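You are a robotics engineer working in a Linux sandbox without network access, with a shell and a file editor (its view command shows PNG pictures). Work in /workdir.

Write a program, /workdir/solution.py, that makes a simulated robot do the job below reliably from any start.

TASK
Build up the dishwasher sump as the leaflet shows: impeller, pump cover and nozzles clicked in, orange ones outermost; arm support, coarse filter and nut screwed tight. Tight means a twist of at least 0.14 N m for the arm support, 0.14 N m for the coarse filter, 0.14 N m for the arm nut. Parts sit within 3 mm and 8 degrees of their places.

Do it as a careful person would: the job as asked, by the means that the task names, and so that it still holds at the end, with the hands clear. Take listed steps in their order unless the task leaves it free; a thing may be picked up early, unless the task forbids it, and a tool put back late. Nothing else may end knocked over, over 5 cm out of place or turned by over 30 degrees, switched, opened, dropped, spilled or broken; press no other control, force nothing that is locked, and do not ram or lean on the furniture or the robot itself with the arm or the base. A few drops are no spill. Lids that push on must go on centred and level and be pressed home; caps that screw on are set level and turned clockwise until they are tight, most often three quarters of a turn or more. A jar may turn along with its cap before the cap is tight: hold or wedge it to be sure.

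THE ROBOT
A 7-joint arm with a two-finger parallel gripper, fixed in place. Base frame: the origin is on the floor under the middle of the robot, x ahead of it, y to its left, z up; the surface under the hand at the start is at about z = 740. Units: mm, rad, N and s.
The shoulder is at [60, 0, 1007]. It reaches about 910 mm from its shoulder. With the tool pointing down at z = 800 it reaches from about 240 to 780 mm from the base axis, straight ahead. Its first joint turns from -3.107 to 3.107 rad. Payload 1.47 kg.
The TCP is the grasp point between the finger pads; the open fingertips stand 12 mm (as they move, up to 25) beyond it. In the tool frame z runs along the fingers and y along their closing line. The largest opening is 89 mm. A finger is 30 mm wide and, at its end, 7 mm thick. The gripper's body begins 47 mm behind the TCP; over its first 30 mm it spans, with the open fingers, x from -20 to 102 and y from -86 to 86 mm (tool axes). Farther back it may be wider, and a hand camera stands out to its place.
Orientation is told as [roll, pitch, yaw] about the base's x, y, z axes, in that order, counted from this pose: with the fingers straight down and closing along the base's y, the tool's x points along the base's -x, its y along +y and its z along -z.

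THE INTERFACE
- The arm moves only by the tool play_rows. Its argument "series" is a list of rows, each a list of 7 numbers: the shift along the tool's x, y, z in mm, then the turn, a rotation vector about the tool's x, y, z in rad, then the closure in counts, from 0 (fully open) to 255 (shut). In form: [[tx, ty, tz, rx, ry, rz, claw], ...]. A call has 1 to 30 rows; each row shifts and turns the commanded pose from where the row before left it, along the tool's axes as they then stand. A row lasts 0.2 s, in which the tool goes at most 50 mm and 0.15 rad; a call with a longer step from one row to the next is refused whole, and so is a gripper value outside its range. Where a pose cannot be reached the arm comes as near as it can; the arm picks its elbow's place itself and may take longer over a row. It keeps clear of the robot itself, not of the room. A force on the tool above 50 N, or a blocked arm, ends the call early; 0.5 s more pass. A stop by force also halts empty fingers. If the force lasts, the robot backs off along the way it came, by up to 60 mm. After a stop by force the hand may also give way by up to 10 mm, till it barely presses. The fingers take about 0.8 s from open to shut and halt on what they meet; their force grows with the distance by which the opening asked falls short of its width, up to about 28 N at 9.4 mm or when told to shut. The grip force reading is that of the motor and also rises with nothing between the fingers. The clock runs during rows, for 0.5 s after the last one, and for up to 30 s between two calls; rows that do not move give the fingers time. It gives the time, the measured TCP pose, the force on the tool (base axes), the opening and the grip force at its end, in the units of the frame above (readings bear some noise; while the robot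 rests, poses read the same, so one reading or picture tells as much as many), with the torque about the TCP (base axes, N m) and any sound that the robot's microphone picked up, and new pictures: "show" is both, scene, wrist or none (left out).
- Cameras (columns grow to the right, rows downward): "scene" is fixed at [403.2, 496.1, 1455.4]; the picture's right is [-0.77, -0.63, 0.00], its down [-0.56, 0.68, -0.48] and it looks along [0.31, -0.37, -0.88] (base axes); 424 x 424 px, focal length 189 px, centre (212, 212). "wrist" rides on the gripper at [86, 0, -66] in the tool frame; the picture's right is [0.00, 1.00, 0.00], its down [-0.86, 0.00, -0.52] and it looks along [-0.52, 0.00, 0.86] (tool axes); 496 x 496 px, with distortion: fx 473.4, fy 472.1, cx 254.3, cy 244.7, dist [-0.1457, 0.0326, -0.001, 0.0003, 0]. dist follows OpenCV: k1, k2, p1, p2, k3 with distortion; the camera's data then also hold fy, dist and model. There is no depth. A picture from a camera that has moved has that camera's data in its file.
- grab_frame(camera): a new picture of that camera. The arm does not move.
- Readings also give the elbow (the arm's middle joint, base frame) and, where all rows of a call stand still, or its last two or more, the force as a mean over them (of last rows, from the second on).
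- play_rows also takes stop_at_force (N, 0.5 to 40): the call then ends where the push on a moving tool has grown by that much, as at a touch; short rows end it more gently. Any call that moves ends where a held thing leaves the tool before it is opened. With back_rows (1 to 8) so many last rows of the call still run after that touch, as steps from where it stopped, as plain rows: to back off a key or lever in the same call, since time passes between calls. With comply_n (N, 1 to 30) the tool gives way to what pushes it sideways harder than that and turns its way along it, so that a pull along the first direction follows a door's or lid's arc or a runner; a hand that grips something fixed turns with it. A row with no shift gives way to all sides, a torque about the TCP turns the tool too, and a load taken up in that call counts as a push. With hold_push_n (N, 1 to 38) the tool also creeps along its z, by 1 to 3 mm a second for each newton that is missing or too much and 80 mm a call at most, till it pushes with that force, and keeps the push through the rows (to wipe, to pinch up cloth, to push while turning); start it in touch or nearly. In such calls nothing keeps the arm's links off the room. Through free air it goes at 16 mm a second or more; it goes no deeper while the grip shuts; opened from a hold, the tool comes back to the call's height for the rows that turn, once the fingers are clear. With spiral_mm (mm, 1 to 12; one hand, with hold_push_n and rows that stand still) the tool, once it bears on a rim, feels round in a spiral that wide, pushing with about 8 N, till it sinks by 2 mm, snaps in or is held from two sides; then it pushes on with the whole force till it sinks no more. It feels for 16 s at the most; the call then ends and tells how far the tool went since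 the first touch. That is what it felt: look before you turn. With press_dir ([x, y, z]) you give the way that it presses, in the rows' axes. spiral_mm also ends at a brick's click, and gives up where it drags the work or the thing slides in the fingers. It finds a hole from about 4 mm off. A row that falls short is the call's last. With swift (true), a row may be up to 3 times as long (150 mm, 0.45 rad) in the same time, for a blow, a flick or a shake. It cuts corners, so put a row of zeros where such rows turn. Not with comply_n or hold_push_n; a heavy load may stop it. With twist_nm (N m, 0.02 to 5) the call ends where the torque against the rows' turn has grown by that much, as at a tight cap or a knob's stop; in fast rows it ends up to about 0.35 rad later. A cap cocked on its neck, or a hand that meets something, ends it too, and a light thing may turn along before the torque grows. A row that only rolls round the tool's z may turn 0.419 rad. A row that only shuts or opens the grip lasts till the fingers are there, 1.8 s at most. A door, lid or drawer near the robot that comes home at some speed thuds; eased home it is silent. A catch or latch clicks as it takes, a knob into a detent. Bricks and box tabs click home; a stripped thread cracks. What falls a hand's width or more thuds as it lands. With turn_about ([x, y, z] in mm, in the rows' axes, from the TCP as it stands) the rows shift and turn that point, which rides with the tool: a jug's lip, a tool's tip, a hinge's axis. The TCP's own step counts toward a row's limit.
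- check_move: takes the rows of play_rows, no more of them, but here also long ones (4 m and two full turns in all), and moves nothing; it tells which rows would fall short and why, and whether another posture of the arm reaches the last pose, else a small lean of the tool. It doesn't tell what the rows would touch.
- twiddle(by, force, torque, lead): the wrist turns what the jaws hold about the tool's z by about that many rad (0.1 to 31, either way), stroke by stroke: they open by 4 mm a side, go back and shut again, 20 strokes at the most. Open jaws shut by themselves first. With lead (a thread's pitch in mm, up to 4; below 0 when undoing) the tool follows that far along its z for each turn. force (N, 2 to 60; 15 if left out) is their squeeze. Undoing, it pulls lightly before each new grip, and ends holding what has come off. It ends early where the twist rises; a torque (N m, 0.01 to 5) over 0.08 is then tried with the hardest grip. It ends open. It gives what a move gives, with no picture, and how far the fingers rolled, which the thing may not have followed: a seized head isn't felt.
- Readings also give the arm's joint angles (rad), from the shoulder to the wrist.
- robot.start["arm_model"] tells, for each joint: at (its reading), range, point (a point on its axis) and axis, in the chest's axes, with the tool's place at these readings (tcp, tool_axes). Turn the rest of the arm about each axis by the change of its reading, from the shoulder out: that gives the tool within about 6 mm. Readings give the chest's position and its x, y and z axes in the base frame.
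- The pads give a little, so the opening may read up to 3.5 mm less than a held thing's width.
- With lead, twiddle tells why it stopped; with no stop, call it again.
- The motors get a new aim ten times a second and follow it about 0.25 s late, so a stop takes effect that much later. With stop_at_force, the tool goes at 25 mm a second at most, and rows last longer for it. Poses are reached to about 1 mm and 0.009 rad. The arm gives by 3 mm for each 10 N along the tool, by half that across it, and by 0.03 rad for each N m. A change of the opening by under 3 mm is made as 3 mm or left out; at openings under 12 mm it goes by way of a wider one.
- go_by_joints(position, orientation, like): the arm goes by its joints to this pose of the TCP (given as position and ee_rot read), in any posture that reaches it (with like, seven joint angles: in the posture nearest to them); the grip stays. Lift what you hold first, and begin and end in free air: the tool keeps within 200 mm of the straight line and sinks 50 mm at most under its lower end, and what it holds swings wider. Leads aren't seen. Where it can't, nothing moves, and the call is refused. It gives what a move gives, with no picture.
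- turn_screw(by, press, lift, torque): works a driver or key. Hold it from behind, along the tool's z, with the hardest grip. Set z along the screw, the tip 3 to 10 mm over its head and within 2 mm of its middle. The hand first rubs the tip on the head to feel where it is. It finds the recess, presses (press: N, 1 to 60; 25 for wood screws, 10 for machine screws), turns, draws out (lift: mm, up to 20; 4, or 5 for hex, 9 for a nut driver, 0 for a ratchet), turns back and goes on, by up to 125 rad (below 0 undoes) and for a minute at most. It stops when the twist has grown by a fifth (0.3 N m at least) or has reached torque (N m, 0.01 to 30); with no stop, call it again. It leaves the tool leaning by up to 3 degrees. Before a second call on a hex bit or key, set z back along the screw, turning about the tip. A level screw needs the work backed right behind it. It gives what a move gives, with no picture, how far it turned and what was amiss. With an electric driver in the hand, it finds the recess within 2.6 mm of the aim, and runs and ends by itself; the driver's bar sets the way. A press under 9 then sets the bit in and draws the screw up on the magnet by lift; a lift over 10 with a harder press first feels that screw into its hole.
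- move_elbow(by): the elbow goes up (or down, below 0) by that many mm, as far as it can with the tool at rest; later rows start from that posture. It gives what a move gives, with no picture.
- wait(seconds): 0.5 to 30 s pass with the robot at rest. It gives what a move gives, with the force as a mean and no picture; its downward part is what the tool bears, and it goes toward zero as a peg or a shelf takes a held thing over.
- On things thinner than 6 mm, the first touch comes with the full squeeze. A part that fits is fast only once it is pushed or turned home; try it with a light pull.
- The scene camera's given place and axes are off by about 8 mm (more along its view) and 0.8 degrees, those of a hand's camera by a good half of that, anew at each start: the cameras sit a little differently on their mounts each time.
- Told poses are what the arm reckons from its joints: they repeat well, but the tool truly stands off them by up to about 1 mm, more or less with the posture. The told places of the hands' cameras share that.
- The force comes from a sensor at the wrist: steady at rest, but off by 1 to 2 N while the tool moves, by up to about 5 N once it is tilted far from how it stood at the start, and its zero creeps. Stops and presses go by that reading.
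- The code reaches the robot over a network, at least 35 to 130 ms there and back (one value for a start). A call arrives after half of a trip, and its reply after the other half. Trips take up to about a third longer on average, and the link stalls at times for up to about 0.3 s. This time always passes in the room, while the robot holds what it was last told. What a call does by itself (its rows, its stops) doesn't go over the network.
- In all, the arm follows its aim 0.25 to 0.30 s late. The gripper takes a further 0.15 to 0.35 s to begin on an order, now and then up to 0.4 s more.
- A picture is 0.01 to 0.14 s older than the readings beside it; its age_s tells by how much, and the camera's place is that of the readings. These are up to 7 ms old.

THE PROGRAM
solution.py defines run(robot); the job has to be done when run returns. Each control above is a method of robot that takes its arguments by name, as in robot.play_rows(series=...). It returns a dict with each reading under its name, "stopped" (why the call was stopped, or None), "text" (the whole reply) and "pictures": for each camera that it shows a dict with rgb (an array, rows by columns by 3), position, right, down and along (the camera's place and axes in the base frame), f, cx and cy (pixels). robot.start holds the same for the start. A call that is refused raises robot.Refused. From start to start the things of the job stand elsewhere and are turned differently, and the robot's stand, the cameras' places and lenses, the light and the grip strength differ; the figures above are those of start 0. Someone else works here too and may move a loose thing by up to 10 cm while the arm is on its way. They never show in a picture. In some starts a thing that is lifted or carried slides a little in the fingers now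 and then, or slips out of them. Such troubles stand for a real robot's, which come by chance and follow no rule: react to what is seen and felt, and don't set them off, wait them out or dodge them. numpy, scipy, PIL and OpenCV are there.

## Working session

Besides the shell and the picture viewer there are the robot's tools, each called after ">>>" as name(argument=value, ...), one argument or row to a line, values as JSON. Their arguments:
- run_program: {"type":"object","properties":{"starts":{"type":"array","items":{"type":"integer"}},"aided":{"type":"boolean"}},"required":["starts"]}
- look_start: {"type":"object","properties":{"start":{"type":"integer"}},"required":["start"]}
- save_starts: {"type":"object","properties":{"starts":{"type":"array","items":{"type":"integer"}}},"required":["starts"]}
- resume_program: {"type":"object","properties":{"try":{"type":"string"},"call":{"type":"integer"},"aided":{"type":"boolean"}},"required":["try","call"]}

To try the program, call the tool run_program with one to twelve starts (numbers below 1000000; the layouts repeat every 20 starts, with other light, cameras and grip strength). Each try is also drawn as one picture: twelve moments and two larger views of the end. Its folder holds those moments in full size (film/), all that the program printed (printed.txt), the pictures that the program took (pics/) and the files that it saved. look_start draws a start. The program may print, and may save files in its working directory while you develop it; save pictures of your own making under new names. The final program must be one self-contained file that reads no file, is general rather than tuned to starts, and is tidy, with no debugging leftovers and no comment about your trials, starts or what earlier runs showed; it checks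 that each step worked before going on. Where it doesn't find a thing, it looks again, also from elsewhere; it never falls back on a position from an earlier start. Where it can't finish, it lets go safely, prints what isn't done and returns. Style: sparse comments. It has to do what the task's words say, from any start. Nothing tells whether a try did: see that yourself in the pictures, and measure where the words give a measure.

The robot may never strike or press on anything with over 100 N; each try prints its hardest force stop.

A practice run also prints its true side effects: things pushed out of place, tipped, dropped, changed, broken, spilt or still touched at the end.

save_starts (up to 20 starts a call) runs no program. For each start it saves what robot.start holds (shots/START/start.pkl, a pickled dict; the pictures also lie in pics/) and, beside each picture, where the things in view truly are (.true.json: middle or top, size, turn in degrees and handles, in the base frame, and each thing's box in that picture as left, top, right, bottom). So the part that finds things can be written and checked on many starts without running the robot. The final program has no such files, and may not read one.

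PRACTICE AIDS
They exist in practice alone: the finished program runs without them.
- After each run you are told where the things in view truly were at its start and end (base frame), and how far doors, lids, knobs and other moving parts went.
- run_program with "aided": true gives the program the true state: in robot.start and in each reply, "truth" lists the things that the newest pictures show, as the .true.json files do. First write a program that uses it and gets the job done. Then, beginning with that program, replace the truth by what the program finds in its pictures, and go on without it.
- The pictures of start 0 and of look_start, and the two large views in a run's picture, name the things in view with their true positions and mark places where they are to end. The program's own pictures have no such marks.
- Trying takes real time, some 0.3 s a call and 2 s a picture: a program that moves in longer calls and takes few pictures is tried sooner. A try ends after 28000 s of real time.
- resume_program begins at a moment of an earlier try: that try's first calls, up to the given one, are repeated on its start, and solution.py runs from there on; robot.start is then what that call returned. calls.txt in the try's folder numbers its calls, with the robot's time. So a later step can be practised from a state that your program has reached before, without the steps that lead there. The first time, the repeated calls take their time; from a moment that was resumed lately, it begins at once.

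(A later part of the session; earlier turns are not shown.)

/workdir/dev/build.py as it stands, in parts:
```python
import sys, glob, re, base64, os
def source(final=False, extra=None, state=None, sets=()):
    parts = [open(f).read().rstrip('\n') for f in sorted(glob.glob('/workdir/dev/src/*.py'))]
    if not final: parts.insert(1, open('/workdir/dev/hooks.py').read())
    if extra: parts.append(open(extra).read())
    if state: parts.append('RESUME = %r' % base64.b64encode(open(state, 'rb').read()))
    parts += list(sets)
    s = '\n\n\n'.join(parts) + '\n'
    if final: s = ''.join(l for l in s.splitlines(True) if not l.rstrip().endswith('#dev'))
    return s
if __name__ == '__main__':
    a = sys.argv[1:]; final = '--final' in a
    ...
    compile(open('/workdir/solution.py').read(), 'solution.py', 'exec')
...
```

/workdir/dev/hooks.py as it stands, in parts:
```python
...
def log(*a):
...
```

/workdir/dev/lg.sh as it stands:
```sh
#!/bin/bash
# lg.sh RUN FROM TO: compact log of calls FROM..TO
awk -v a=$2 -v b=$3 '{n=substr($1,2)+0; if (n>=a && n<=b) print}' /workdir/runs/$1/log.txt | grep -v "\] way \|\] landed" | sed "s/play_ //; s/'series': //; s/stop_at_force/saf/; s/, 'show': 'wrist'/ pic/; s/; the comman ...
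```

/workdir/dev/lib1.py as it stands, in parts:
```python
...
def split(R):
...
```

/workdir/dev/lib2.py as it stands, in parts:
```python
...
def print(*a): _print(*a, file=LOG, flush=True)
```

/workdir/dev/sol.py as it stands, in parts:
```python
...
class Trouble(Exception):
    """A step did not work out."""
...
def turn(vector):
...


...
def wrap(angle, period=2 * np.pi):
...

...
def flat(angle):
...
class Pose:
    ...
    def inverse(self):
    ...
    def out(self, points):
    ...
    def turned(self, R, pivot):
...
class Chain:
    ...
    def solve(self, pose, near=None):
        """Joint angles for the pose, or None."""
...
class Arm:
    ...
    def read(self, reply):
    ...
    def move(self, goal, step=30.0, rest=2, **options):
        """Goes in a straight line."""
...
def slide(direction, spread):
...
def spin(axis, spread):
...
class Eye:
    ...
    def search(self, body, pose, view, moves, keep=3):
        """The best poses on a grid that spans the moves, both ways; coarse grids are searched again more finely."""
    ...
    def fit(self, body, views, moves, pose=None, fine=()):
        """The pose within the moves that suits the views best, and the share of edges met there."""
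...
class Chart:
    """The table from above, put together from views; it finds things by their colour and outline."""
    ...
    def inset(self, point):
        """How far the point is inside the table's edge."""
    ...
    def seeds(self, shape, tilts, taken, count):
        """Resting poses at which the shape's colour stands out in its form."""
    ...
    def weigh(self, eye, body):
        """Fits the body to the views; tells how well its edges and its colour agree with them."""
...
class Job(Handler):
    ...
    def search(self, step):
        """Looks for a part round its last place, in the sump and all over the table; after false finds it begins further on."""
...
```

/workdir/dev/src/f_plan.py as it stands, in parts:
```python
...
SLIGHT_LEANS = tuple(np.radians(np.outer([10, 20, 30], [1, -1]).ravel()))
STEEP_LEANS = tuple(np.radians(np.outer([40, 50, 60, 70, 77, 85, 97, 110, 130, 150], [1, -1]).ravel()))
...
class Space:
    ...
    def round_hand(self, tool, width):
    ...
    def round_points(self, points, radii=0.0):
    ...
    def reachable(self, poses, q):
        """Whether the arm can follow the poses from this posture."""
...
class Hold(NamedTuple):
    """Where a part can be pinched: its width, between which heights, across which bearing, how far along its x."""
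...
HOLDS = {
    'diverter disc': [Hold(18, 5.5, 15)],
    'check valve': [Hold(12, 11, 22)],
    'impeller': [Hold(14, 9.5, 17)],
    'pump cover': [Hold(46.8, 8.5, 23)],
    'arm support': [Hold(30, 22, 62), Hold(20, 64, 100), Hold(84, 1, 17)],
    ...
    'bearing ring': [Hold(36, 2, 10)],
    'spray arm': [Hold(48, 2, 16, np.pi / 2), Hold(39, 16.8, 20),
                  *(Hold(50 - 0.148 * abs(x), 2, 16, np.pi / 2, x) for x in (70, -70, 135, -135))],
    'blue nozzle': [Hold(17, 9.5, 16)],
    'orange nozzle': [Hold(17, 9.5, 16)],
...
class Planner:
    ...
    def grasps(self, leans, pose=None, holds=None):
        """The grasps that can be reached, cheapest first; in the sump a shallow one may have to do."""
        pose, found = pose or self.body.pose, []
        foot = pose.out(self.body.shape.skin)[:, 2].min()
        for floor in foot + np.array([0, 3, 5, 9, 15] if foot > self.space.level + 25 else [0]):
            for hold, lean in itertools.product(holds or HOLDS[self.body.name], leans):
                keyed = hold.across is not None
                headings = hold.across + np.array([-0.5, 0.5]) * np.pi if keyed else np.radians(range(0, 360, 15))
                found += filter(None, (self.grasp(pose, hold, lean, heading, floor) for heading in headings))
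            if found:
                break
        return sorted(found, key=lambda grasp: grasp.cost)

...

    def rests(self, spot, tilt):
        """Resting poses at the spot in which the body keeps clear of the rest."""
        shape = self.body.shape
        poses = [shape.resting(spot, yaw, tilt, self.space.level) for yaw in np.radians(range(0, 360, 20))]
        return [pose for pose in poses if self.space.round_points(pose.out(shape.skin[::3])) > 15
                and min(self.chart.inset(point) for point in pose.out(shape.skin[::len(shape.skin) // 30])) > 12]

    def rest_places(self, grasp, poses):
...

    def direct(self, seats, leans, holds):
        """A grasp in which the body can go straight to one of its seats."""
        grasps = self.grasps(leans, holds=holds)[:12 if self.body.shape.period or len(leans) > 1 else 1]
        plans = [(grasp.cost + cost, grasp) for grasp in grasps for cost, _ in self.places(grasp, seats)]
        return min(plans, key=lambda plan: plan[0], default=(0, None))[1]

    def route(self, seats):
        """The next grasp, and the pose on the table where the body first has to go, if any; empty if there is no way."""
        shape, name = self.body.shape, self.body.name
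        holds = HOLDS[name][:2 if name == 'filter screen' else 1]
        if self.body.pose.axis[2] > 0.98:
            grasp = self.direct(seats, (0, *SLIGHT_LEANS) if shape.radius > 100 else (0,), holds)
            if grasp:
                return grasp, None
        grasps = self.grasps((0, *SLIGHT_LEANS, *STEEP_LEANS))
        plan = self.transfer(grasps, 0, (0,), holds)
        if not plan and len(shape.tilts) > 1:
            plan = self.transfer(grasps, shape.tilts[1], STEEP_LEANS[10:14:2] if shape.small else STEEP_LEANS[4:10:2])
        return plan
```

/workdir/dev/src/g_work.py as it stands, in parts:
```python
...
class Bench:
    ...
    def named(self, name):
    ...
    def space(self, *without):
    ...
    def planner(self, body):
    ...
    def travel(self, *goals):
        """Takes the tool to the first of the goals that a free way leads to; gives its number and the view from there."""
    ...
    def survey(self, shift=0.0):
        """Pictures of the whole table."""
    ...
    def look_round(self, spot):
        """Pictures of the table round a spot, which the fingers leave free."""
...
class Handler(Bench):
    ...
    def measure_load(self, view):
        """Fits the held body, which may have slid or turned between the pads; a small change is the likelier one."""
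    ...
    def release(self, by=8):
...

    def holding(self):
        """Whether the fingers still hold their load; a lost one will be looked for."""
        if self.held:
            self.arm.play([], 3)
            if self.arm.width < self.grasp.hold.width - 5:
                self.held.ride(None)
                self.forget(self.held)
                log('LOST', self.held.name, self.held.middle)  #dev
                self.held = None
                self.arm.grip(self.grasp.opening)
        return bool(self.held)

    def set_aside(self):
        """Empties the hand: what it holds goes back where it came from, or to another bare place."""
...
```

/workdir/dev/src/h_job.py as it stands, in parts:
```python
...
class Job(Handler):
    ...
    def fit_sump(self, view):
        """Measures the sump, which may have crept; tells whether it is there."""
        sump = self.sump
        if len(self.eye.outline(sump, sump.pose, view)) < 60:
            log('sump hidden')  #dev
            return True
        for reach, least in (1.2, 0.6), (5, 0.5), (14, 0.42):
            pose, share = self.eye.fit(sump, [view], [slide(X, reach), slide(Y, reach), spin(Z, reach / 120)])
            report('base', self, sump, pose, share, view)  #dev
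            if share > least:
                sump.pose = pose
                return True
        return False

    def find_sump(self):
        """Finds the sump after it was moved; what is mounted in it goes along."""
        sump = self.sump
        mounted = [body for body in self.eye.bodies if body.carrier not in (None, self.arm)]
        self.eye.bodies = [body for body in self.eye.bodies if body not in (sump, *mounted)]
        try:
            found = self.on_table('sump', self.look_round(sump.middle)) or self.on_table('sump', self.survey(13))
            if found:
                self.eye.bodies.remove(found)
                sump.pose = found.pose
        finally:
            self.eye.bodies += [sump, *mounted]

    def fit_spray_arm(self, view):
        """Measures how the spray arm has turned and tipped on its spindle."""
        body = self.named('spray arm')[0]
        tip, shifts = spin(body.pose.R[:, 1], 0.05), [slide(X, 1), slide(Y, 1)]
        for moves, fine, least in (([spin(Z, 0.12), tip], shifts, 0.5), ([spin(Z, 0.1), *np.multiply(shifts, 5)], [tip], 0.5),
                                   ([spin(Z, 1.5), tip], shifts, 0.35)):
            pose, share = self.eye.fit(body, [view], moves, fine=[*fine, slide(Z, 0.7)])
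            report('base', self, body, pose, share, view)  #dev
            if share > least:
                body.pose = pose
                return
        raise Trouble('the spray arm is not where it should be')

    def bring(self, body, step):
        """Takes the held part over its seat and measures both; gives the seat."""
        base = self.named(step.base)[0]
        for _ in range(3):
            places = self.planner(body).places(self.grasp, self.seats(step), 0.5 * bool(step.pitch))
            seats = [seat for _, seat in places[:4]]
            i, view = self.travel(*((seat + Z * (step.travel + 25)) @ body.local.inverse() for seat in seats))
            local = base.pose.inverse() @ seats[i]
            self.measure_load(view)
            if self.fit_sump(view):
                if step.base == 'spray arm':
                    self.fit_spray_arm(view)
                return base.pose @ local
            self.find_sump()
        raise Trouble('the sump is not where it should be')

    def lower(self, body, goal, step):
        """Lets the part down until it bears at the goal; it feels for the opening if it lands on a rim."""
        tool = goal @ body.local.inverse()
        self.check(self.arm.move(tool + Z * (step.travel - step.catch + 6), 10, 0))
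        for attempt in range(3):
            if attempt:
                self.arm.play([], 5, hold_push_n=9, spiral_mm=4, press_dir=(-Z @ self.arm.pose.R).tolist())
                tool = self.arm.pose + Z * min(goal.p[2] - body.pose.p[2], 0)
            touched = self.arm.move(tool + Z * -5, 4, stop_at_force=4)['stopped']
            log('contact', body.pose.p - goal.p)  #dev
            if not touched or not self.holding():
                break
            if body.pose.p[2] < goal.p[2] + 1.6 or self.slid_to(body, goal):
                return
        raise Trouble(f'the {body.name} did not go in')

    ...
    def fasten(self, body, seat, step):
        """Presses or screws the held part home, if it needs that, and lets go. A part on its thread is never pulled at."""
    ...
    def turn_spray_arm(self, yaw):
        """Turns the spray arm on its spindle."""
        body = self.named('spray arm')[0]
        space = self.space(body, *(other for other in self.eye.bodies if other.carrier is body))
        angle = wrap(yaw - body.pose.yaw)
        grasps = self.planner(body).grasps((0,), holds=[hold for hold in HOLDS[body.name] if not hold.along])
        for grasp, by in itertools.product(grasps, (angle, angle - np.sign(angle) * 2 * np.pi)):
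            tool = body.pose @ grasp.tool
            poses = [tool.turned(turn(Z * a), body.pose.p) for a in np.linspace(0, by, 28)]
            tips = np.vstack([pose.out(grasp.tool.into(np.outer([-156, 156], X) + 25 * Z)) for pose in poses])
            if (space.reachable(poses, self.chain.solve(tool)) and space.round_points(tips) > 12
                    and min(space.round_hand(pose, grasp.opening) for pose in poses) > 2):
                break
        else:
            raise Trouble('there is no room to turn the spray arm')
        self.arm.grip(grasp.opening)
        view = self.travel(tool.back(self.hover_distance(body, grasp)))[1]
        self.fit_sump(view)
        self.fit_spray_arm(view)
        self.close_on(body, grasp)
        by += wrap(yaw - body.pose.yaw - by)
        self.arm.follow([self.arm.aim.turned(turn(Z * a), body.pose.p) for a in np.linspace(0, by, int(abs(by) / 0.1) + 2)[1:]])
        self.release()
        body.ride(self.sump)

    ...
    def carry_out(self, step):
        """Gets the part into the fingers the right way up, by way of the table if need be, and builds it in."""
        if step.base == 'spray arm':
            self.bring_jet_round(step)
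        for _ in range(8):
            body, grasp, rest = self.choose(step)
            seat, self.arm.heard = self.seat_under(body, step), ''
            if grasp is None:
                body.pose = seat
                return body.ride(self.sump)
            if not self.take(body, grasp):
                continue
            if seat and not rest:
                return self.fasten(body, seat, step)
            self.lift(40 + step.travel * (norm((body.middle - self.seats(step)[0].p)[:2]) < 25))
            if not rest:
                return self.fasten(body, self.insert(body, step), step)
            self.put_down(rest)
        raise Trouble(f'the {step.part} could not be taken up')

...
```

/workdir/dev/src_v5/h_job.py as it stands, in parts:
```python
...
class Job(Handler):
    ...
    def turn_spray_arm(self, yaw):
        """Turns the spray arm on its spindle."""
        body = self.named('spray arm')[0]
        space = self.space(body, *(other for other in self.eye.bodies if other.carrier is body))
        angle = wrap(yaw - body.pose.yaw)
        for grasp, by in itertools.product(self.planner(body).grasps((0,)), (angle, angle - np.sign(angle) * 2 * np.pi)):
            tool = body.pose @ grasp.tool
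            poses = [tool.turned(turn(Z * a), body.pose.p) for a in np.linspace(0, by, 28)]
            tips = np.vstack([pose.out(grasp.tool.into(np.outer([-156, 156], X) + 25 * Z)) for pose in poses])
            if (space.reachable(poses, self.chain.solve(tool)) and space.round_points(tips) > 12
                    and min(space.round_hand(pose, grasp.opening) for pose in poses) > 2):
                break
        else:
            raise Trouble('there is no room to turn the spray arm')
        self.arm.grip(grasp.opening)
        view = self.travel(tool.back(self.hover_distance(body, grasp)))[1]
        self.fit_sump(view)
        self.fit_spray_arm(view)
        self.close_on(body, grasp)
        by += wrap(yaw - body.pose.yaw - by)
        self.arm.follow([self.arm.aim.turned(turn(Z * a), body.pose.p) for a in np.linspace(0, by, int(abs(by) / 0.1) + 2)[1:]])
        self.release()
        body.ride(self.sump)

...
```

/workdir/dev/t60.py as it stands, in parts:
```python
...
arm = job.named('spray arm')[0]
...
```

```bash
cd /workdir/dev; cat src/e_find.py
```

```text
def chroma(view):
    """Warmth, greenness and lightness of each pixel, as logarithms."""
    red, green, blue = np.log(cv2.GaussianBlur(view.rgb.astype(np.float32), (0, 0), 1.0) + 6).transpose(2, 0, 1)
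    return np.dstack([red - blue, green - (red + blue) / 2, (red + green + blue) / 3])


def table_tint(views):
    """The wood's colour: that of the warmer pixels."""
    tints = np.vstack([chroma(view)[::4, ::4].reshape(-1, 3) for view in views])
    split = tints[:, 0].mean()
    for _ in range(8):
        warm = tints[:, 0] > split
        split = (np.median(tints[warm, 0]) + np.median(tints[~warm, 0])) / 2
    return np.median(tints[warm], axis=0)


def colours(view, wood):
    """How far each pixel is of each colour, from 0 to 1."""
    warm, green, light = (chroma(view) - wood).astype(np.float32).transpose(2, 0, 1)
    layers = {'blue': ramp(-warm, 0.56, 0.72), 'green': ramp(green, 0.1, 0.18),
              'red': ramp(-green, 0.16, 0.25) * ramp(warm, 0.1, 0.3)}
    layers['orange'] = ramp(warm, 0.26, 0.42) * (1 - layers['red'])
    plain = 1 - np.max(list(layers.values()), axis=0)
    grey = ramp(-warm, 0.14, 0.28) * plain
    bare = plain - grey
    grey *= cv2.erode(plain, np.ones((5, 5)))
    light -= cv2.blur(light * bare, (71, 71)) / (cv2.blur(bare, (71, 71)) + 0.01)
    white = grey * ramp(light, 0.0, 0.25)
    layers.update(grey=grey, white=white, dark=np.maximum(grey - white, bare * ramp(light, -0.5, -0.9)),
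                  wood=bare, tan=bare * ramp(warm, -0.1, 0.25))
    return layers


def tint(eye, body, pose, view, layer):
    """How much of the body's visible surface has the layer's colour."""
    points = pose.out(body.shape.skin[::3])
    points = points[eye.unhidden(points, view, [(body.shape, pose)] + [(other.shape, other.pose) for other in eye.bodies])]
    column, row = np.round(view.project(points)).astype(int).T
    return layer[row, column].mean() if len(points) > 0.02 * len(body.shape.skin) else 0.0


def spill(body, pose, view, layer):
    """How much of the colour lies just outside the body, which tells a nozzle from the middle of the nut."""
    hull = cv2.convexHull(np.float32(view.project(pose.out(body.shape.skin)))).reshape(1, -1, 2)
    return cv2.remap(layer, 1.45 * hull - 0.45 * hull.mean(1), None, cv2.INTER_LINEAR).mean()


def loose_moves(shape, pose, reach, angle):
    """The ways in which a resting thing may be off."""
    turns = shape.period or pose.axis[2] < 0.99
    return [slide(X, reach), slide(Y, reach)] + [spin(Z, angle)] * bool(turns)


class Chart:
    """The table from above, put together from views; it finds things by their colour and outline."""
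    CELL = 2.0

    def __init__(self, views, wood, level, table=None):
        self.views, self.level = views, level
        self.painted = [colours(view, wood) for view in views]
        frames = [view.ground(np.array([[0, 0], [0, 1], [1, 0], [1, 1.0]]) * view.size, level)[:, :2] for view in views]
        frames = [np.clip(frame, view.camera.p[:2] - 450, view.camera.p[:2] + 450) for frame, view in zip(frames, views)]
        self.corner = np.min(frames, axis=(0, 1))
        size = self.cell(np.max(frames, axis=(0, 1))) + 1
        self.layers = {name: np.zeros(size, np.float32) for name in self.painted[0]}
        weights = np.full(size, 1e-30, np.float32)
        for view, frame, painted in zip(views, frames, self.painted):
            patch = tuple(map(slice, self.cell(frame.min(0)), self.cell(frame.max(0))))
            spots = np.mgrid[patch].transpose(1, 2, 0) * self.CELL + self.corner
            points = np.dstack([spots, np.full(spots.shape[:2], level + 10)])
            weight = view.shows(points.reshape(-1, 3)).reshape(spots.shape[:2])
            weight = weight * np.exp(-norm(spots - view.camera.p[:2], axis=2) / 25)
            pixels = view.project(points).astype(np.float32)
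            weights[patch] += weight
            for name, layer in painted.items():
                self.layers[name][patch] += weight * cv2.remap(layer, pixels, None, cv2.INTER_LINEAR)
        self.seen = weights > 1e-25
        nearest = tuple(distance_transform_edt(~self.seen, return_distances=False, return_indices=True))
        self.layers = {name: (layer / weights)[nearest] for name, layer in self.layers.items()}
        self.layers['wood'] *= self.seen
        self.table = self.table_corners() if table is None else table

    def table_corners(self):
        bare = cv2.morphologyEx(np.uint8(self.layers['wood'] > 0.8), cv2.MORPH_OPEN, np.ones((7, 7)))
        labels = cv2.connectedComponents(cv2.dilate(bare, np.ones((31, 31))))[1] * bare
        cells = np.argwhere(labels == np.bincount(labels[labels > 0]).argmax())
        return cv2.boxPoints(cv2.minAreaRect(np.float32(cells))) * self.CELL + self.corner

    def inset(self, point):
        """How far the point is inside the table's edge."""
        return cv2.pointPolygonTest(np.float32(self.table), (float(point[0]), float(point[1])), True)

    def fill(self, mask, points, value):
        return cv2.fillConvexPoly(mask, cv2.convexHull(self.cell(points)[:, ::-1].astype(np.int32)), value)

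    def cell(self, points):
        return np.round((points[..., :2] - self.corner) / self.CELL).astype(int)

    def stencil(self, shape, pose):
        """Weights that set the shape's lower part, as seen from above, against its surroundings."""
        half = int(1.3 * shape.radius / self.CELL) + 8
        points = pose.out(shape.skin)
        height = np.minimum(points[:, 2:] - self.level, 110)
        cells = np.round(points[:, :2] * (1 + (height - 10) / 450) / self.CELL).astype(int) + half
        whole, inner = np.zeros((2, 2 * half + 1, 2 * half + 1), np.uint8)
        whole[tuple(cells.T)] = inner[tuple(cells[height[:, 0] < 110].T)] = 1
        whole, inner = (cv2.fillConvexPoly(mask, cv2.convexHull(cv2.findNonZero(mask)), 1) if shape.main.core.any()
                        else cv2.morphologyEx(mask, cv2.MORPH_CLOSE, np.ones((3, 3))) for mask in (whole, inner))
        outer = cv2.dilate(inner, cv2.getStructuringElement(cv2.MORPH_ELLIPSE, (11, 11))) > whole
        return np.float32(inner / inner.sum() - outer / outer.sum())

    def seeds(self, shape, tilts, taken, count):
        """Resting poses at which the shape's colour stands out in its form."""
        free = np.ones(self.layers['wood'].shape, np.uint8)
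        for body in taken:
            self.fill(free, body.skin(), 0)
        layer, found = self.layers[shape.colour] * free, []
        free &= self.fill(np.zeros_like(free), self.table, 1) & self.seen
        for tilt in tilts:
            span = 2 * np.pi if tilt % np.pi else shape.period * (shape.radius > 70)
            yaws = np.arange(0, span or 0.1, np.pi / np.clip(shape.radius // 8, 4, 18))
            scores = [cv2.filter2D(layer, -1, self.stencil(shape, shape.resting(np.zeros(2), yaw, tilt, self.level)),
                                   borderType=cv2.BORDER_REPLICATE) * free for yaw in yaws]
            best = np.max(scores, axis=0)
            peaks = np.argwhere((best == maximum_filter(best, int(min(shape.radius, 80) / self.CELL))) & (best > 0.12))
            for i, j in sorted(peaks, key=lambda peak: -best[tuple(peak)])[:count]:
                spot = self.corner + self.CELL * np.array([i, j])
                yaw = yaws[np.argmax([score[i, j] for score in scores])]
                ways = (yaw, yaw + np.pi) if span > 4 else (yaw,)
                found += [(best[i, j], shape.resting(spot, way, tilt, self.level)) for way in ways]
        return [pose for score, pose in found if score > (0.2 if shape.small else 0.45) * max(seed[0] for seed in found)]

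    def nearest_views(self, body):
        points = body.skin()[::7]
        merit = [view.shows(points).mean() - norm(view.camera.p - body.middle) / 1000 for view in self.views]
        order = np.argsort(merit)[::-1][:2]
        return [i for i in order if i == order[0] or self.views[i].shows(points).mean() > 0.3]

    def weigh(self, eye, body):
        """Fits the body to the views; tells how well its edges and its colour agree with them."""
        shape, chosen = body.shape, self.nearest_views(body)[:2 if eye.calibrated else 1]
        views = [self.views[i] for i in chosen]
        reach = min(5 + 0.2 * np.ptp(body.skin()[:, 2]) + 0.06 * shape.radius, 36)
        moves = loose_moves(shape, body.pose, reach, 25 / shape.radius)
        body.pose, share = eye.fit(body, views, moves, fine=[] if eye.calibrated else [slide(Z, 15)])
        if shape.period and shape.radius < 70:
            body.pose, share = eye.fit(body, views, [spin(body.pose.axis, shape.period / 2)], fine=moves[:2])
        points = body.skin()[::3]
        shown = np.any([view.shows(points) for view in views], axis=0).mean()
        placed = np.mean([self.inset(point) > 0 for point in points[::len(points) // 40]])
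        layers = [self.painted[i][shape.colour] for i in chosen[:1 + shape.small]]
        colour = max(tint(eye, body, body.pose, view, layer) for view, layer in zip(views, layers))
        if shape.small and shape.colour == 'blue':
            colour -= 1.5 * spill(body, body.pose, views[0], layers[0])
        return share * placed * np.sqrt(ramp(colour, 0.15, 1) * ramp(shown, 0, 0.7))

    def find(self, eye, names):
        """Adds those of the named things that the chart shows to the eye's bodies."""
        names, found, kinds = list(names), [], 2 if len(names) > 1 else None
        for large in ('sump', 'filter screen', 'spray arm', 'leaflet', 'coarse filter', 'arm support', 'fine filter', None):
            guesses = []
            for name in sorted(set(names) & {large} if large else set(names)):
                for pose in self.seeds(SHAPES[name], SHAPES[name].tilts[:kinds], eye.bodies, names.count(name) + 3):
                    body = Body(name, pose)
                    guesses.append((self.weigh(eye, body), body))
            for merit, body in sorted(guesses, key=lambda guess: -guess[0]):
                clear = all(gap(body.skin()[::5] * [1, 1, 0], other.skin() * [1, 1, 0]) > 3 for other in eye.bodies
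                            if other.name == body.name or norm(other.middle - body.middle) < 25)
                seen(body, merit, clear and body.name in names)  #dev
                if body.name in names and merit > 0.3 and clear:
                    names.remove(body.name)
                    found.append(body)
                    eye.bodies.append(body)
            names = [name for name in names if name != large]
        return found


class Scan:
    """Finds a part that has fallen on to the sump or beside it, at any height and tilt."""
    SHIFTS, TIPS = [slide(X, 7), slide(Y, 7), slide(Z, 6)], [spin(X, 0.2), spin(Y, 0.2)]

    def __init__(self, eye, wood, name):
        self.eye, self.wood, self.body, self.shape = eye, wood, Body(name, Pose()), SHAPES[name]
        self.blockers = [(body.shape, body.pose) for body in eye.bodies]
        self.rise = min(self.shape.height / 2, self.shape.high[0])
        self.vivid = self.shape.colour not in ('white', 'grey', 'dark')
        self.known_edges = functools.cache(self.known_edges)

    def known_edges(self, view):
        """A mask of the edges that known bodies account for."""
        mask = np.zeros(view.size[::-1], np.uint8)
        for body in self.eye.bodies:
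            edges = self.eye.outline(body, body.pose, view, 4000)
            ends = [view.project(body.pose.out(edges[:, :3] + side * body.shape.step * edges[:, 3:])) for side in (-0.6, 0.6)]
            cv2.polylines(mask, np.round(np.stack(ends, 1)).astype(np.int32), False, 1, 3)
        return mask

    def colour_votes(self, view, points):
        """How far a patch of the part's size and colour stands out at the points, known bodies apart."""
        size = 1.2 * self.shape.radius * view.focal[0] / np.median(norm(points - view.camera.p, axis=1))
        known = np.zeros(view.size[::-1], np.uint8)
        for other in self.eye.bodies:
            if other.shape.colour == self.shape.colour:
                skin = other.skin()
                known[tuple(view.project(skin[self.eye.unhidden(skin, view, self.blockers)]).astype(int).T[::-1])] = 1
        layer = colours(view, self.wood)[self.shape.colour] * (1 - cv2.morphologyEx(known, cv2.MORPH_CLOSE, np.ones((11, 11))))
        column, row = view.project(points).astype(int).T
        return (cv2.GaussianBlur(layer, (0, 0), size / 3) - 0.5 * cv2.GaussianBlur(layer, (0, 0), size))[row, column]

    def edge_votes(self, view, points):
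        """How far a circle of the part's size runs round the points, known edges apart."""
        field = cv2.GaussianBlur(view.field(1) * (1 - self.known_edges(view))[..., None], (0, 0), 3)
        votes = 0
        for angle in np.arange(24) * np.pi / 12:
            rim = points + (self.shape.high[0] - 1) * flat(angle)
            pixels = view.project(rim)
            twice = 2 * bearing((view.project(rim + flat(angle + np.pi / 2)) - pixels).T)
            column, row = np.clip(pixels, 0, view.size - 1).astype(int).T
            votes -= field[row, column, 0] * np.cos(twice) + field[row, column, 1] * np.sin(twice)
        return votes / 24

    def spots(self, sump, views):
        """The likeliest places for the part's middle, over the sump's surfaces and the table round it."""
        table = sump.pose.out(np.mgrid[-280:280:4, -220:220:4, 0:1].reshape(3, -1).T)
        points = np.vstack([table] + [body.skin() for body in self.eye.bodies if body is sump or body.carrier])
        points += Z * self.rise
        votes, voters = np.zeros((2, len(points)))
        for view in views:
            shown = self.eye.unhidden(points, view, self.blockers)
            votes[shown] += (self.colour_votes if self.vivid else self.edge_votes)(view, points[shown])
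            voters += shown
        score, spots = votes / (voters + 0.7), []
        self.top = []  #dev
        while score.max() > 0.08 and len(spots) < 4:
            spots.append(points[score.argmax()])
            self.top.append(score.max())  #dev
            score[norm(points - spots[-1], axis=1) < 1.5 * self.shape.radius] = 0
        return spots

    def leaning(self, middle, R=np.eye(3)):
        """Poses about a middle: upright, and leaning every way."""
        turns = [R] + [turn(flat(yaw) * 9 / self.shape.radius) @ R for yaw in np.arange(0, 6.2, np.pi / 5)]
        return [Pose(middle - R @ self.shape.middle, R) for R in turns]

    def polish(self, pose, views):
        """Fits all that is free about the pose."""
        moves = [*self.SHIFTS, spin(pose.R[:, 0], 0.3), spin(pose.R[:, 1], 0.3)]
        if self.shape.period:
            pose, _ = self.eye.fit(self.body, views[:2], [spin(pose.axis, self.shape.period / 2)], pose, self.SHIFTS)
            moves.append(spin(pose.axis, 0.1))
        for spread in 4, 2:
            pose, _ = self.eye.refine(self.body, pose, views, np.array(moves), spread)
        return pose

    def merit(self, pose, views, layers):
        """How well the part's edges and colour show at the pose, and no known body's."""
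        body, counts, shares, new = self.body, [], [], []
        for view in views:
            column, row = view.project(pose.out(self.eye.outline(body, pose, view)[:, :3])).astype(int).T
            counts.append(min(len(row), 60) + 1e-9)
            new += list(1 - self.known_edges(view)[row, column])
            shares.append(self.eye.refine(body, pose, [view], np.array([slide(axis, 0.25) for axis in view.camera.R.T[:2]]), 1.5)[1])
        if sum(counts) < 30:
            return 0.0
        colour, stray = max((tint(self.eye, body, pose, *pair), spill(body, pose, *pair)) for pair in zip(views, layers))
        share = np.average(shares, weights=counts) + 0.12 * self.vivid * ramp(colour - stray, 0.4, 0.7)
        self.notes = np.average(shares, weights=counts), np.mean(new), colour, stray  #dev
        return share * ramp(sum(counts), 30, 110) * ramp(np.mean(new), 0.2, 0.5) * ramp(colour, 0.1, 0.4)

    def best(self, poses, views, floor, moves, fine=()):
        """The best fit above the floor that starts from any of the poses, and its merit."""
        views = sorted(views, key=lambda view: -len(self.eye.outline(self.body, poses[0], view)))[:4]
        layers = [colours(view, self.wood)[self.shape.colour if self.vivid else 'grey'] for view in views]
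        rough = [self.eye.fit(self.body, views[:3], moves, pose, fine) for pose in poses]
        fits = [self.polish(pose, views) for pose, _ in sorted(rough, key=lambda fit: -fit[1])[:8]]
        fits = [(pose, self.merit(pose, views, layers) * (pose.out(self.shape.skin)[:, 2].min() > floor - 3)) for pose in fits]
        scanned(self, fits, views, poses)  #dev
        self.merit(max(fits, key=lambda fit: fit[1])[0], views, layers)  #dev
        return max(fits, key=lambda fit: fit[1])

    def over_seat(self, seat, step, views):
        """The best fit in the seat, or on the way down to it."""
        poses = self.leaning(seat.out(self.shape.middle) + Z * (step.travel / 2 + 5), seat.R)
        return max(self.best([seat + Z * step.catch / 2], views, seat.p[2], [slide(X, 2), slide(Y, 2), slide(Z, step.catch / 2 + 2)]),
                   self.best(poses, views, seat.p[2], [slide(X, 9), slide(Y, 9), slide(Z, step.travel / 2 + 6)], self.TIPS),
                   key=lambda fit: fit[1])

    def at_spot(self, spot, views):
        level = spot[2] - self.rise
        if len(self.shape.tilts) > 1:
            return self.best(self.shape.all_rests(spot, level), views, level - 20, [*self.SHIFTS[:2], spin(Z, 0.45)], [slide(Z, 2)])
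        return self.best(self.leaning(spot), views, level - 20, self.SHIFTS, self.TIPS)
```

```bash
cd /workdir; grep -c "search sump" runs/0*/log.txt | grep -v ":0"; ls -d runs/0*/log.txt | wc -l; du -sh runs; df -h . | tail -1; grep -h "LOST" runs/0{2[0-68],30}_*/log.txt | cut -c1-90 | head -40
```

```text
runs/027_start131/log.txt:12
runs/031_start158/log.txt:7
87
7.4G	runs
/dev/vda        252G  8.9G   73G  11% /
[411 922] LOST thrust washer [292.66 441.52 783.12]
[243 579] LOST spray arm [561.07 408.44 912.24]
[153 392] LOST filter screen [589.66 499.24 879.27]
[162 408] LOST filter screen [627.7  541.85 787.75]
[214 522] LOST coarse filter [ 522.19 -175.9   830.35]
[454 996] LOST arm nut [629.87 155.16 898.31]
[394 889] LOST arm nut [444.75  46.85 899.58]
[32 104] LOST diverter disc [552.53 -72.43 834.18]
[33 104] LOST diverter disc [547.24   1.73 852.8 ]
[33 106] LOST diverter disc [579.89 -61.   854.19]
[32 103] LOST diverter disc [501.63  32.12 832.68]
[206 507] LOST coarse filter [ 467.84 -263.28  906.16]
[269 647] LOST spray arm [371.36  41.6  917.86]
[319 749] LOST blue nozzle [487.36 219.83 907.01]
[31 111] LOST diverter disc [513.72 -35.83 803.38]
[286 667] LOST blue nozzle [492.36 299.39 784.51]
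```

```bash
cd /workdir/dev && python3 - <<'E'
p='src/f_plan.py'; s=open(p).read()
s=s.replace('''    'spray arm': [Hold(48, 2, 16, np.pi / 2), Hold(39, 16.8, 20),
                  *(Hold(50 - 0.148 * abs(x), 2, 16, np.pi / 2, x) for x in (70, -70, 135, -135))],
''','''    'spray arm': [Hold(48, 2, 16, np.pi / 2), Hold(39, 16.8, 20), *(Hold(30, 2, 16, np.pi / 2, x) for x in (135, -135))],
''')
s=s.replace('''        foot = pose.out(self.body.shape.skin)[:, 2].min()
        for floor in''','''        holds = holds or [hold for hold in HOLDS[self.body.name] if not hold.along]
        foot = pose.out(self.body.shape.skin)[:, 2].min()
        for floor in''')
s=s.replace('''itertools.product(holds or HOLDS[self.body.name], leans)''','''itertools.product(holds, leans)''')
s=s.replace('''        return [pose for pose in poses if self.space.round_points(pose.out(shape.skin[::3])) > 15
                and min(self.chart.inset(point) for point in pose.out(shape.skin[::len(shape.skin) // 30])) > 12]
''','''        return [pose for pose in poses if self.room(pose) > 15 and self.supported(pose)]
''')
s=s.replace('''    def rests(self, spot, tilt):''','''    def room(self, pose):
        return self.space.round_points(pose.out(self.body.shape.skin[::3]))

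    def supported(self, pose):
        skin = self.body.shape.skin
        return min(self.chart.inset(point) for point in pose.out(skin[::len(skin) // 30])) > 12

    def rests(self, spot, tilt):''')
s=s.replace('''    def direct(self, seats, leans, holds):''','''    def haul(self, ends):
        """A grasp near one end, and a pose close by to drag the body to, at which its middle is free."""
        start, grasps = self.body.pose, self.grasps((0, *SLIGHT_LEANS, *STEEP_LEANS[:6]), holds=ends)[:6]
        least = min(self.room(start) - 1, 3)
        for distance, angle, way in itertools.product((30, 55, 90), (0, 0.25, -0.25), np.radians(range(0, 360, 30))):
            path = [start.turned(turn(Z * angle * share), start.p) + flat(way) * distance * share for share in np.linspace(0, 1, 10)]
            if grasps and min(map(self.room, path)) > least and self.supported(path[-1]) and self.grasps((0,), path[-1]):
                for grasp in grasps:
                    tools = [pose @ grasp.tool for pose in path]
                    if (min(self.space.round_hand(tool, grasp.opening) for tool in tools) > 1
                            and self.space.reachable(tools, self.chain.solve(tools[0]))):
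                        return grasp, path[-1]
        return ()

    def direct(self, seats, leans, holds):''')
s=s.replace('''STEEP_LEANS[4:10:2])
        return plan''','''STEEP_LEANS[4:10:2])
        ends = [hold for hold in HOLDS[name] if hold.along]
        return plan or ends and self.haul(ends)''')
open(p,'w').write(s)
p='src/h_job.py'; s=open(p).read()
s=s.replace('''        grasps = self.planner(body).grasps((0,), holds=[hold for hold in HOLDS[body.name] if not hold.along])
        for grasp, by in itertools.product(grasps, (angle, angle - np.sign(angle) * 2 * np.pi)):
''','''        for grasp, by in itertools.product(self.planner(body).grasps((0,)), (angle, angle - np.sign(angle) * 2 * np.pi)):
''')
s=s.replace('''            if seat and not rest:
                return self.fasten(body, seat, step)
''','''            if grasp.hold.along:
                self.drag(rest)
                continue
            if seat and not rest:
                return self.fasten(body, seat, step)
''')
s=s.replace('''            pose, share = self.eye.fit(sump, [view], [slide(X, reach), slide(Y, reach), spin(Z, reach / 120)])
''','''            moves = np.array([slide(X, 1), slide(Y, 1), spin(Z, 1 / 120)])
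            pose, share = self.eye.fit(sump, [view], reach * moves)
            if reach > 10:
                pose, share = self.eye.fit(sump, [view], 5 * moves, pose)
''')
a=s.index('    def find_sump(self):'); b=s.index('    def fit_spray_arm')
s=s[:a]+'''    def find_sump(self):
        """Finds the sump after it was moved; what is mounted in it goes along."""
        sump, before = self.sump, self.sump.pose
        for look in (lambda: self.look_round(sump.middle), lambda: self.survey(13)):
            fits, views = [(0.3, before)], look()
            chart = views and Chart(views, self.wood, self.level, self.chart.table)
            for sump.pose in chart.seeds(sump.shape, (0,), [], 2) if chart else []:
                if abs(wrap(sump.pose.yaw - before.yaw)) < 1.5:
                    fits.append((chart.weigh(self.eye, sump), sump.pose))
            sump.pose = max(fits, key=lambda fit: fit[0])[1]
            log('find sump', len(views), [fit[0] for fit in fits], sump.middle, sump.pose.yaw)  #dev
            if sump.pose is not before:
                return

'''+s[b:]
a=s.index('    def bring(self, body, step):'); b=s.index('    def lower(self')
s=s[:a]+'''    def bring(self, body, step):
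        """Takes the held part over its seat and measures both; gives the seat."""
        base = self.named(step.base)[0]
        places = self.planner(body).places(self.grasp, self.seats(step), 0.5 * bool(step.pitch))
        seats = [seat for _, seat in places[:4]]
        i, view = self.travel(*((seat + Z * (step.travel + 25)) @ body.local.inverse() for seat in seats))
        local = base.pose.inverse() @ seats[i]
        self.measure_load(view)
        if not self.fit_sump(view):
            self.set_aside()
            self.find_sump()
            raise Trouble('the sump is not where it should be')
        if step.base == 'spray arm':
            self.fit_spray_arm(view)
        return base.pose @ local

'''+s[b:]
open(p,'w').write(s)
p='src/g_work.py'; s=open(p).read()
s=s.replace('''    def holding(self):''','''    def drag(self, pose):
        self.arm.move(pose @ self.held.local.inverse(), 5, stop_at_force=8)
        self.release()

    def holding(self):''')
open(p,'w').write(s)
E
OMP_NUM_THREADS=1 OPENBLAS_NUM_THREADS=1 python3 t60.py; grep -h "base #.* sump" ../runs/0{28,30}_*/log.txt | awk '{print $7}' | sort -n | awk '{a[NR]=$1} END{print NR, a[1],a[3],a[10],a[int(NR/10)],a[int(NR/2)]}'
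```

```text
(358, 42) (Hold(width=30, low=2, high=16, across=1.5707963267948966, along=135), np.float64(2.4), -20, array([358.  ,  72.  , 739.36])) 5s
(362, 24) (Hold(width=30, low=2, high=16, across=1.5707963267948966, along=135), np.float64(4.8), 60, array([347.  ,  49.98, 739.36])) 1s
(372, 24) (Hold(width=30, low=2, high=16, across=1.5707963267948966, along=135), np.float64(5.9), 60, array([346.02,  39.  , 739.36])) 1s
(380, 0) (Hold(width=30, low=2, high=16, across=1.5707963267948966, along=-135), np.float64(7.5), 40, array([354.02,  15.  , 739.36])) 1s
(600, 24) (Hold(width=39, low=16.8, high=20, across=None, along=0.0), np.float64(3.6), 0, array([ 421.39, -343.45,  739.36])) 1s
(345, 49) (Hold(width=39, low=16.8, high=20, across=None, along=0.0), np.float64(5.2), 0, array([ 401.39, -343.45,  739.36])) 1s
319 0.52 0.52 0.57 0.60 0.71
```

```bash
cd /workdir/dev && cat > x_sump.py <<'E'
_old_resume = resume
def resume(job):
    _old_resume(job)
    old = job.put_down
    state = {'n': 0}
    old_bring = job.bring
    def bring(body, step):
        if not state['n']:
            state['n'] = 1
            s = job.sump; s.pose = s.pose.turned(turn(Z * 0.25), s.middle) + np.array([45., -40, 0])
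        return old_bring(body, step)
    job.bring = bring
E
python3 build.py x_sump.py ../tmp/s158.pkl PROBE=False STOP_AT=10
```

```text
resume at call 272
```

>>> resume_program(
  try="030_start158",
  call=272,
  aided=true,
)

```text
start 158: the program ran to its end; ended at 1062 s after 144 calls; force stops 0; side effects: none; picture: runs/032_start158/film.png
truly, at the start (base frame, mm): dishwasher sump middle [480.0, 24.0, 776.0], turned 91.0 degrees; diverter disc middle [486.0, -457.0, 748.0], turned 167.0 degrees; filter screen middle [527.0, 368.0, 748.0], turned -87.0 degrees; fine filter middle [626.0, -214.0, 783.0], turned 176.0 degrees; bearing ring middle [386.0, 421.0, 745.0], turned -76.0 degrees; spray arm middle [345.0, 50.0, 750.0], turned 89.0 degrees; pump impeller middle [381.0, -442.0, 749.0], turned -42.0 degrees; pump cover middle [325.0, -192.0, 752.0], turned -156.0 degrees; arm support middle [600.0, -362.0, 765.0], turned 129.0 degrees; coarse filter middle [451.0, -287.0, 774.0], turned -91.0 degrees; orange nozzle middle [324.0, 445.0, 749.0], turned 155.0 degrees; blue nozzle middle [628.0, 150.0, 749.0], turned 133.0 degrees; orange nozzle middle [406.0, 231.0, 749.0], turned 163.0 degrees; nozzle holder middle [348.0, 315.0, 745.0], turned -90.0 degrees
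truly, at the end (base frame, mm): dishwasher sump middle [479.0, 24.0, 776.0], turned 91.0 degrees; filter screen middle [479.0, 24.0, 814.0], turned 91.0 degrees; fine filter middle [481.0, -45.0, 787.0], turned 177.0 degrees; spray arm middle [334.0, 299.0, 760.0], turned 11.0 degrees; thrust washer middle [258.0, 344.0, 744.0], turned -125.0 degrees; arm support middle [478.0, 89.0, 839.0], turned 67.0 degrees; coarse filter middle [480.0, -46.0, 799.0], turned -52.0 degrees; arm nut middle [336.0, 530.0, 748.0], turned -50.0 degrees
Stopped, as the spray arm was not found. Not done: spray arm, blue nozzle, blue nozzle, orange nozzle, blue nozzle, blue nozzle, orange nozzle, thrust washer, arm nut
```

```bash
cd /workdir; bash dev/lg.sh 032_start158 272 312 | cut -c1-230; grep -E "TROUBLE|LOST|route|search|SCAN|find sump" runs/032_start158/log.txt | cut -c1-220
```

```text
[272 655] === STEP 9 spray arm after call 272 cpu 0
[272 655] route spray arm [357.5 41.5 749.36] Hold(width=30, low=2, high=16, across=1.5707963267948966, along=135) -20.0 2.460293386408244 [357.5 71.5 739.36]
[273 662] . {1} p [380.5, 80.4, 1036.0] F [ 0. -0.4 -0.3] T [0.06, -0.01, 0.02] w 44.5 
[274 665] . {13 pic} p [349.5, 197.0, 811.5] F [-0. -0.5 -0.8] T [0.06, -0.03, 0.02] w 44.5 
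[274 665] measure #84 spray arm share 0.81 tool [-0.81 -0.21 0.29] rot [ 0.19 -0. 0.52] ERR [-0.66 -1.38 -0.64] tilt 0.0/0.0 yaw 92.4/93.0
[275 666] . {1} p [351.6, 191.1, 799.0] F [-0.4 -0.1 -0.8] T [-0.04, -0.06, 0.04] w 44.5 
[276 668] . {6, 'saf': 9} p [351.7, 180.2, 769.4] F [-0.3 -0.2 -0.7] T [0.0, -0.05, 0.03] w 44.5 
[277 670] . {1} p [351.7, 180.2, 769.5] F [-0.4 -0.3 -0.5] T [0.0, -0.08, 0.02] w 30.4 
[278 672] . {9, 'saf': 8} p [350.6, 211.5, 769.3] F [-0.4 -0.8 -0.2] T [0.05, -0.07, 0.03] w 30.4 
[279 674] . {1} p [350.5, 211.5, 769.3] F [-0.4 -0.6 -0.4] T [0.08, -0.04, 0.03] w 38.9 
[280 675] . {3} p [350.1, 227.7, 811.0] F [-0.3 -0.6 -0.3] T [0.06, -0.04, 0.03] w 38.9 
[280 675] route spray arm [357.85 71.98 749.3 ] Hold(width=39, low=16.8, high=20, across=None, along=0.0) 0.0 4.983032128716957 [ 401.39 -343.45 739.36]
[281 677] . {1} p [350.0, 227.6, 811.1] F [-0.4 -0.5 -0.6] T [0.03, -0.03, 0.02] w 53.6 
[282 682] . {20 pic} p [357.9, 72.5, 824.3] F [ 0.4 0.1 -1.1] T [0.04, 0.03, 0.01] w 53.6 
[282 682] measure #85 spray arm share 0.77 tool [0.53 0.3 0. ] rot [ 0. -0. -0.02] ERR [-0.7 -0.74 -0.7 ] tilt 0.1/0.0 yaw 93.0/93.0
[283 683] . {1} p [357.1, 72.5, 810.0] F [-0.1 0.1 -0.4] T [-0.02, -0.01, 0.0] w 53.6 
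[284 685] . {6, 'saf': 9} p [357.2, 72.4, 779.2] F [ 0.1 -0.1 -0.6] T [0.05, 0.01, 0.0] w 53.6 
[285 686] . {8, 'saf': 2} p [357.3, 72.8, 778.3] F [-0.1 0. -0.5] T [0.0, -0.01, 0.02] w 53.6 STOP in row 4: 
[286 688] . {1} p [358.6, 72.7, 780.1] F [-0.8 -0.5 3.6] T [-0.32, 0.09, -0.1] w 40.0 
[287 690] . {3} p [358.2, 72.5, 820.3] F [-0.2 -0.3 -1.6] T [0.03, -0.03, -0.01] w 40.0 
[287 690] unwind [ 0.28 -0.28 -0.05 2.81 -0.02 0.61 -2.94]
[288 692] . {5} p [357.5, 71.9, 919.8] F [-0.5 -0.4 -1.2] T [0.01, -0.03, -0.01] w 40.0 
[289 693] . go_by [ 0.24 -0.03 -0. 1.75 0. 1.42 -2. ] p [472.4, 98.6, 1036.4] F [-0.4 -0.2 -1.1] T [0.03, 0.0, 0.01] w 0.0 STOP thing left the tool
[289 693] TROUBLE a move was the held thing left the tool
[290 694] . {3} p [471.5, 98.3, 1036.2] F [ 0.1 -0.1 -0.3] T [0.0, 0.03, -0.01] w 0.0 
[290 694] LOST spray arm [ 470.33 98.93 1005.4 ]
[291 696] . {1} p [471.5, 98.2, 1036.2] F [ 0.1 -0.1 -0.4] T [0.0, 0.01, -0.01] w 52.7 
[292 701] . {20 pic} p [428.9, 47.9, 1022.4] F [ 0.2 -0.2 0.1] T [0.03, 0.01, 0.02] w 52.7 
[293 702] . {4 pic} p [410.3, 124.9, 1021.9] F [0. 0.5 0.4] T [0.03, 0.02, 0.02] w 52.7 
[293 702] search spray arm 2 []
[294 705] . {6 pic} p [394.2, -16.5, 1031.5] F [-0.2 -0.7 -0. ] T [-0.01, 0.04, 0.0] w 52.7 
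[295 707] . {4 pic} p [390.3, 59.8, 1031.1] F [ 0.3 0.4 -0.1] T [0.03, 0.04, 0.01] w 52.7 
[296 710] . {10 pic} p [421.8, -114.9, 1022.3] F [-0.2 -0.2 -0.2] T [0.05, 0.02, 0.02] w 52.7 
[297 711] . {4 pic} p [437.8, -36.4, 1022.0] F [0.2 0.2 0.2] T [0.03, -0.01, 0.03] w 52.7 
[298 712] . {4 pic} p [510.0, -17.6, 1021.8] F [0.8 0.3 0.3] T [-0.01, 0.02, 0.02] w 52.7 
[299 714] . {4 pic} p [505.3, 63.3, 1022.7] F [0.3 0.3 0.1] T [0.01, -0.02, 0.01] w 52.7 
[300 715] . {4 pic} p [440.9, 80.0, 1021.8] F [-0.4 -0. 0.2] T [-0.02, 0.0, 0.0] w 52.7 
[301 717] . {4 pic} p [416.6, 156.3, 1022.9] F [-0.1 0.4 0.1] T [-0.01, 0.05, 0.01] w 52.7 
[301 717] base #86 sump share 0.82 tool [-0.14 0.32 -0.04] rot [ 0.03 0. -0.11] ERR [-0.84 -0.7 -0.14] tilt 0.0/0.0 yaw 91.0/91.0
[302 718] . {1} p [416.6, 156.4, 1021.9] F [ 0.3 -0.1 0. ] T [-0.01, 0.05, 0.01] w 88.7 
[303 723] . {19 pic} p [477.8, 88.9, 980.2] F [ 0.1 -0.1 -0.2] T [-0.03, 0.0, 0.0] w 88.7 
[304 728] . {20 pic} p [477.7, 88.4, 980.1] F [ 0.3 -0. -0.5] T [-0.02, 0.02, 0.0] w 88.7 
[305 732] . {20 pic} p [477.8, 88.4, 979.9] F [ 0.3 0.2 -0.5] T [-0.06, 0.06, 0.01] w 88.7 
[305 732] SCAN #87 spray arm [0.13] at [ 64.02 1.08 138.91] ERR [ 142.01 -211.71 118.27] tilt 2.3/180.0 yaw 63.9/11.0
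[306 749] . {30} p [-83.8, 342.6, 1137.9] F [ 1. 0.4 -0.2] T [-0.03, 0.11, 0.05] w 88.7 
[307 750] . {2 pic} p [-84.6, 342.3, 1138.0] F [ 0.3 0.2 -0.4] T [-0.03, 0.04, 0.03] w 88.7 
[308 753] . {8 pic} p [157.0, 359.4, 1138.3] F [1.2 0.3 0.1] T [0.02, 0.06, 0.02] w 88.7 
[309 755] . {8 pic} p [358.0, 224.3, 1138.1] F [ 1. -0.3 -0. ] T [-0.02, 0.14, 0.02] w 88.7 
[310 757] . {8 pic} p [429.5, -7.0, 1138.1] F [ 0.5 -0.5 0.3] T [0.0, 0.1, 0.0] w 88.7 
[311 760] . {8 pic} p [348.7, -233.9, 1139.2] F [ 0.1 -0.7 -0. ] T [0.03, 0.04, 0.02] w 88.7 
[312 762] . {9 pic} p [535.6, -442.9, 1128.6] F [ 0.6 -0.9 0.4] T [-0.02, 0.01, 0.01] w 88.7 
[272 655] route spray arm [357.5   41.5  749.36] Hold(width=30, low=2, high=16, across=1.5707963267948966, along=135) -20.0 2.460293386408244 [357.5   71.5  739.36]
[280 675] route spray arm [357.85  71.98 749.3 ] Hold(width=39, low=16.8, high=20, across=None, along=0.0) 0.0 4.983032128716957 [ 401.39 -343.45  739.36]
[289 693] TROUBLE a move was the held thing left the tool; the commanded pose is now the measured one
[290 694] LOST spray arm [ 470.33   98.93 1005.4 ]
[293 702] search spray arm 2 []
[305 732] SCAN #87 spray arm [0.13] at [ 64.02   1.08 138.91] ERR [ 142.01 -211.71  118.27] tilt 2.3/180.0 yaw 63.9/11.0
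[320 782] search spray arm 12 []
[332 814] search spray arm 12 []
[332 814] TROUBLE the spray arm was not found
[346 851] search spray arm 12 []
[359 888] SCAN #89 spray arm [0.13] at [ 64.45  -0.89 124.52] ERR [ 144.14 -211.17  103.88] tilt 1.9/180.0 yaw 114.9/11.0
[373 936] search spray arm 12 []
[373 936] TROUBLE the spray arm was not found
[387 974] search spray arm 12 []
[400 1010] SCAN #91 spray arm [0.15] at [ 65.13  -0.29 132.46] ERR [ 143.5  -210.34  111.82] tilt 3.5/180.0 yaw 79.8/11.0
[414 1058] search spray arm 12 []
[414 1058] TROUBLE the spray arm was not found
```

```bash
cd /workdir; grep -H "go_by" runs/0{2[0-9],3[0-2]}_*/log.txt | grep -c .; grep -H "go_by" runs/0{1[5-9],2[0-9],3[0-2]}_*/log.txt | grep "left the tool" | cut -c1-170; echo; python3 - <<'E'
import glob,re,collections
C=collections.Counter(); hub=[]
for f in sorted(glob.glob('/workdir/runs/0[23]*/log.txt')):
    step=None; route=''
    for l in open(f):
        m=re.search(r'=== STEP (\d+) (.*) after',l)
        if m: step=m.group(2)
        if 'route ' in l:
            route=l
            if 'width=39' in l: hub.append(f.split('/')[3])
        if 'go_by' in l and step:
            w=float(re.search(r' w ([\d.]+)',l).group(1)); m=re.search(r'width=([\d.]+)',route)
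            if m and (abs(w-float(m.group(1)))<3 or 'left the tool' in l): C[step, m.group(1), 'left the tool' in l]+=1
print(C); print(hub)
E
```

```text
92
runs/030_start158/log.txt:[268 646]    . go_by [ 0.17 -0.03 -0.    1.75  0.    1.42 -2.  ] p [377.5, 42.8, 951.5] F [4.9 3.1 3.7] T [-0.29, 0.46, 0.0] w 10.4 STOP  thing 
runs/032_start158/log.txt:[289 693]    . go_by [ 0.24 -0.03 -0.    1.75  0.    1.42 -2.  ] p [472.4, 98.6, 1036.4] F [-0.4 -0.2 -1.1] T [0.03, 0.0, 0.01] w 0.0 STOP  thin

Counter({('coarse filter', '11', False): 15, ('blue nozzle', '17', False): 8, ('arm support', '30', False): 5, ('spray arm', '48', False): 3, ('pump cover', '46.8', False): 2, ('spray arm', '39', False): 2, ('spray arm', '39', True): 2, ('bearing ring', '36', False): 1, ('filter screen', '52', False): 1, ('spray arm', '30.02', False): 1})
['028_start145', '028_start150', '028_start152', '029_start138', '030_start158', '030_start164', '032_start158']
```

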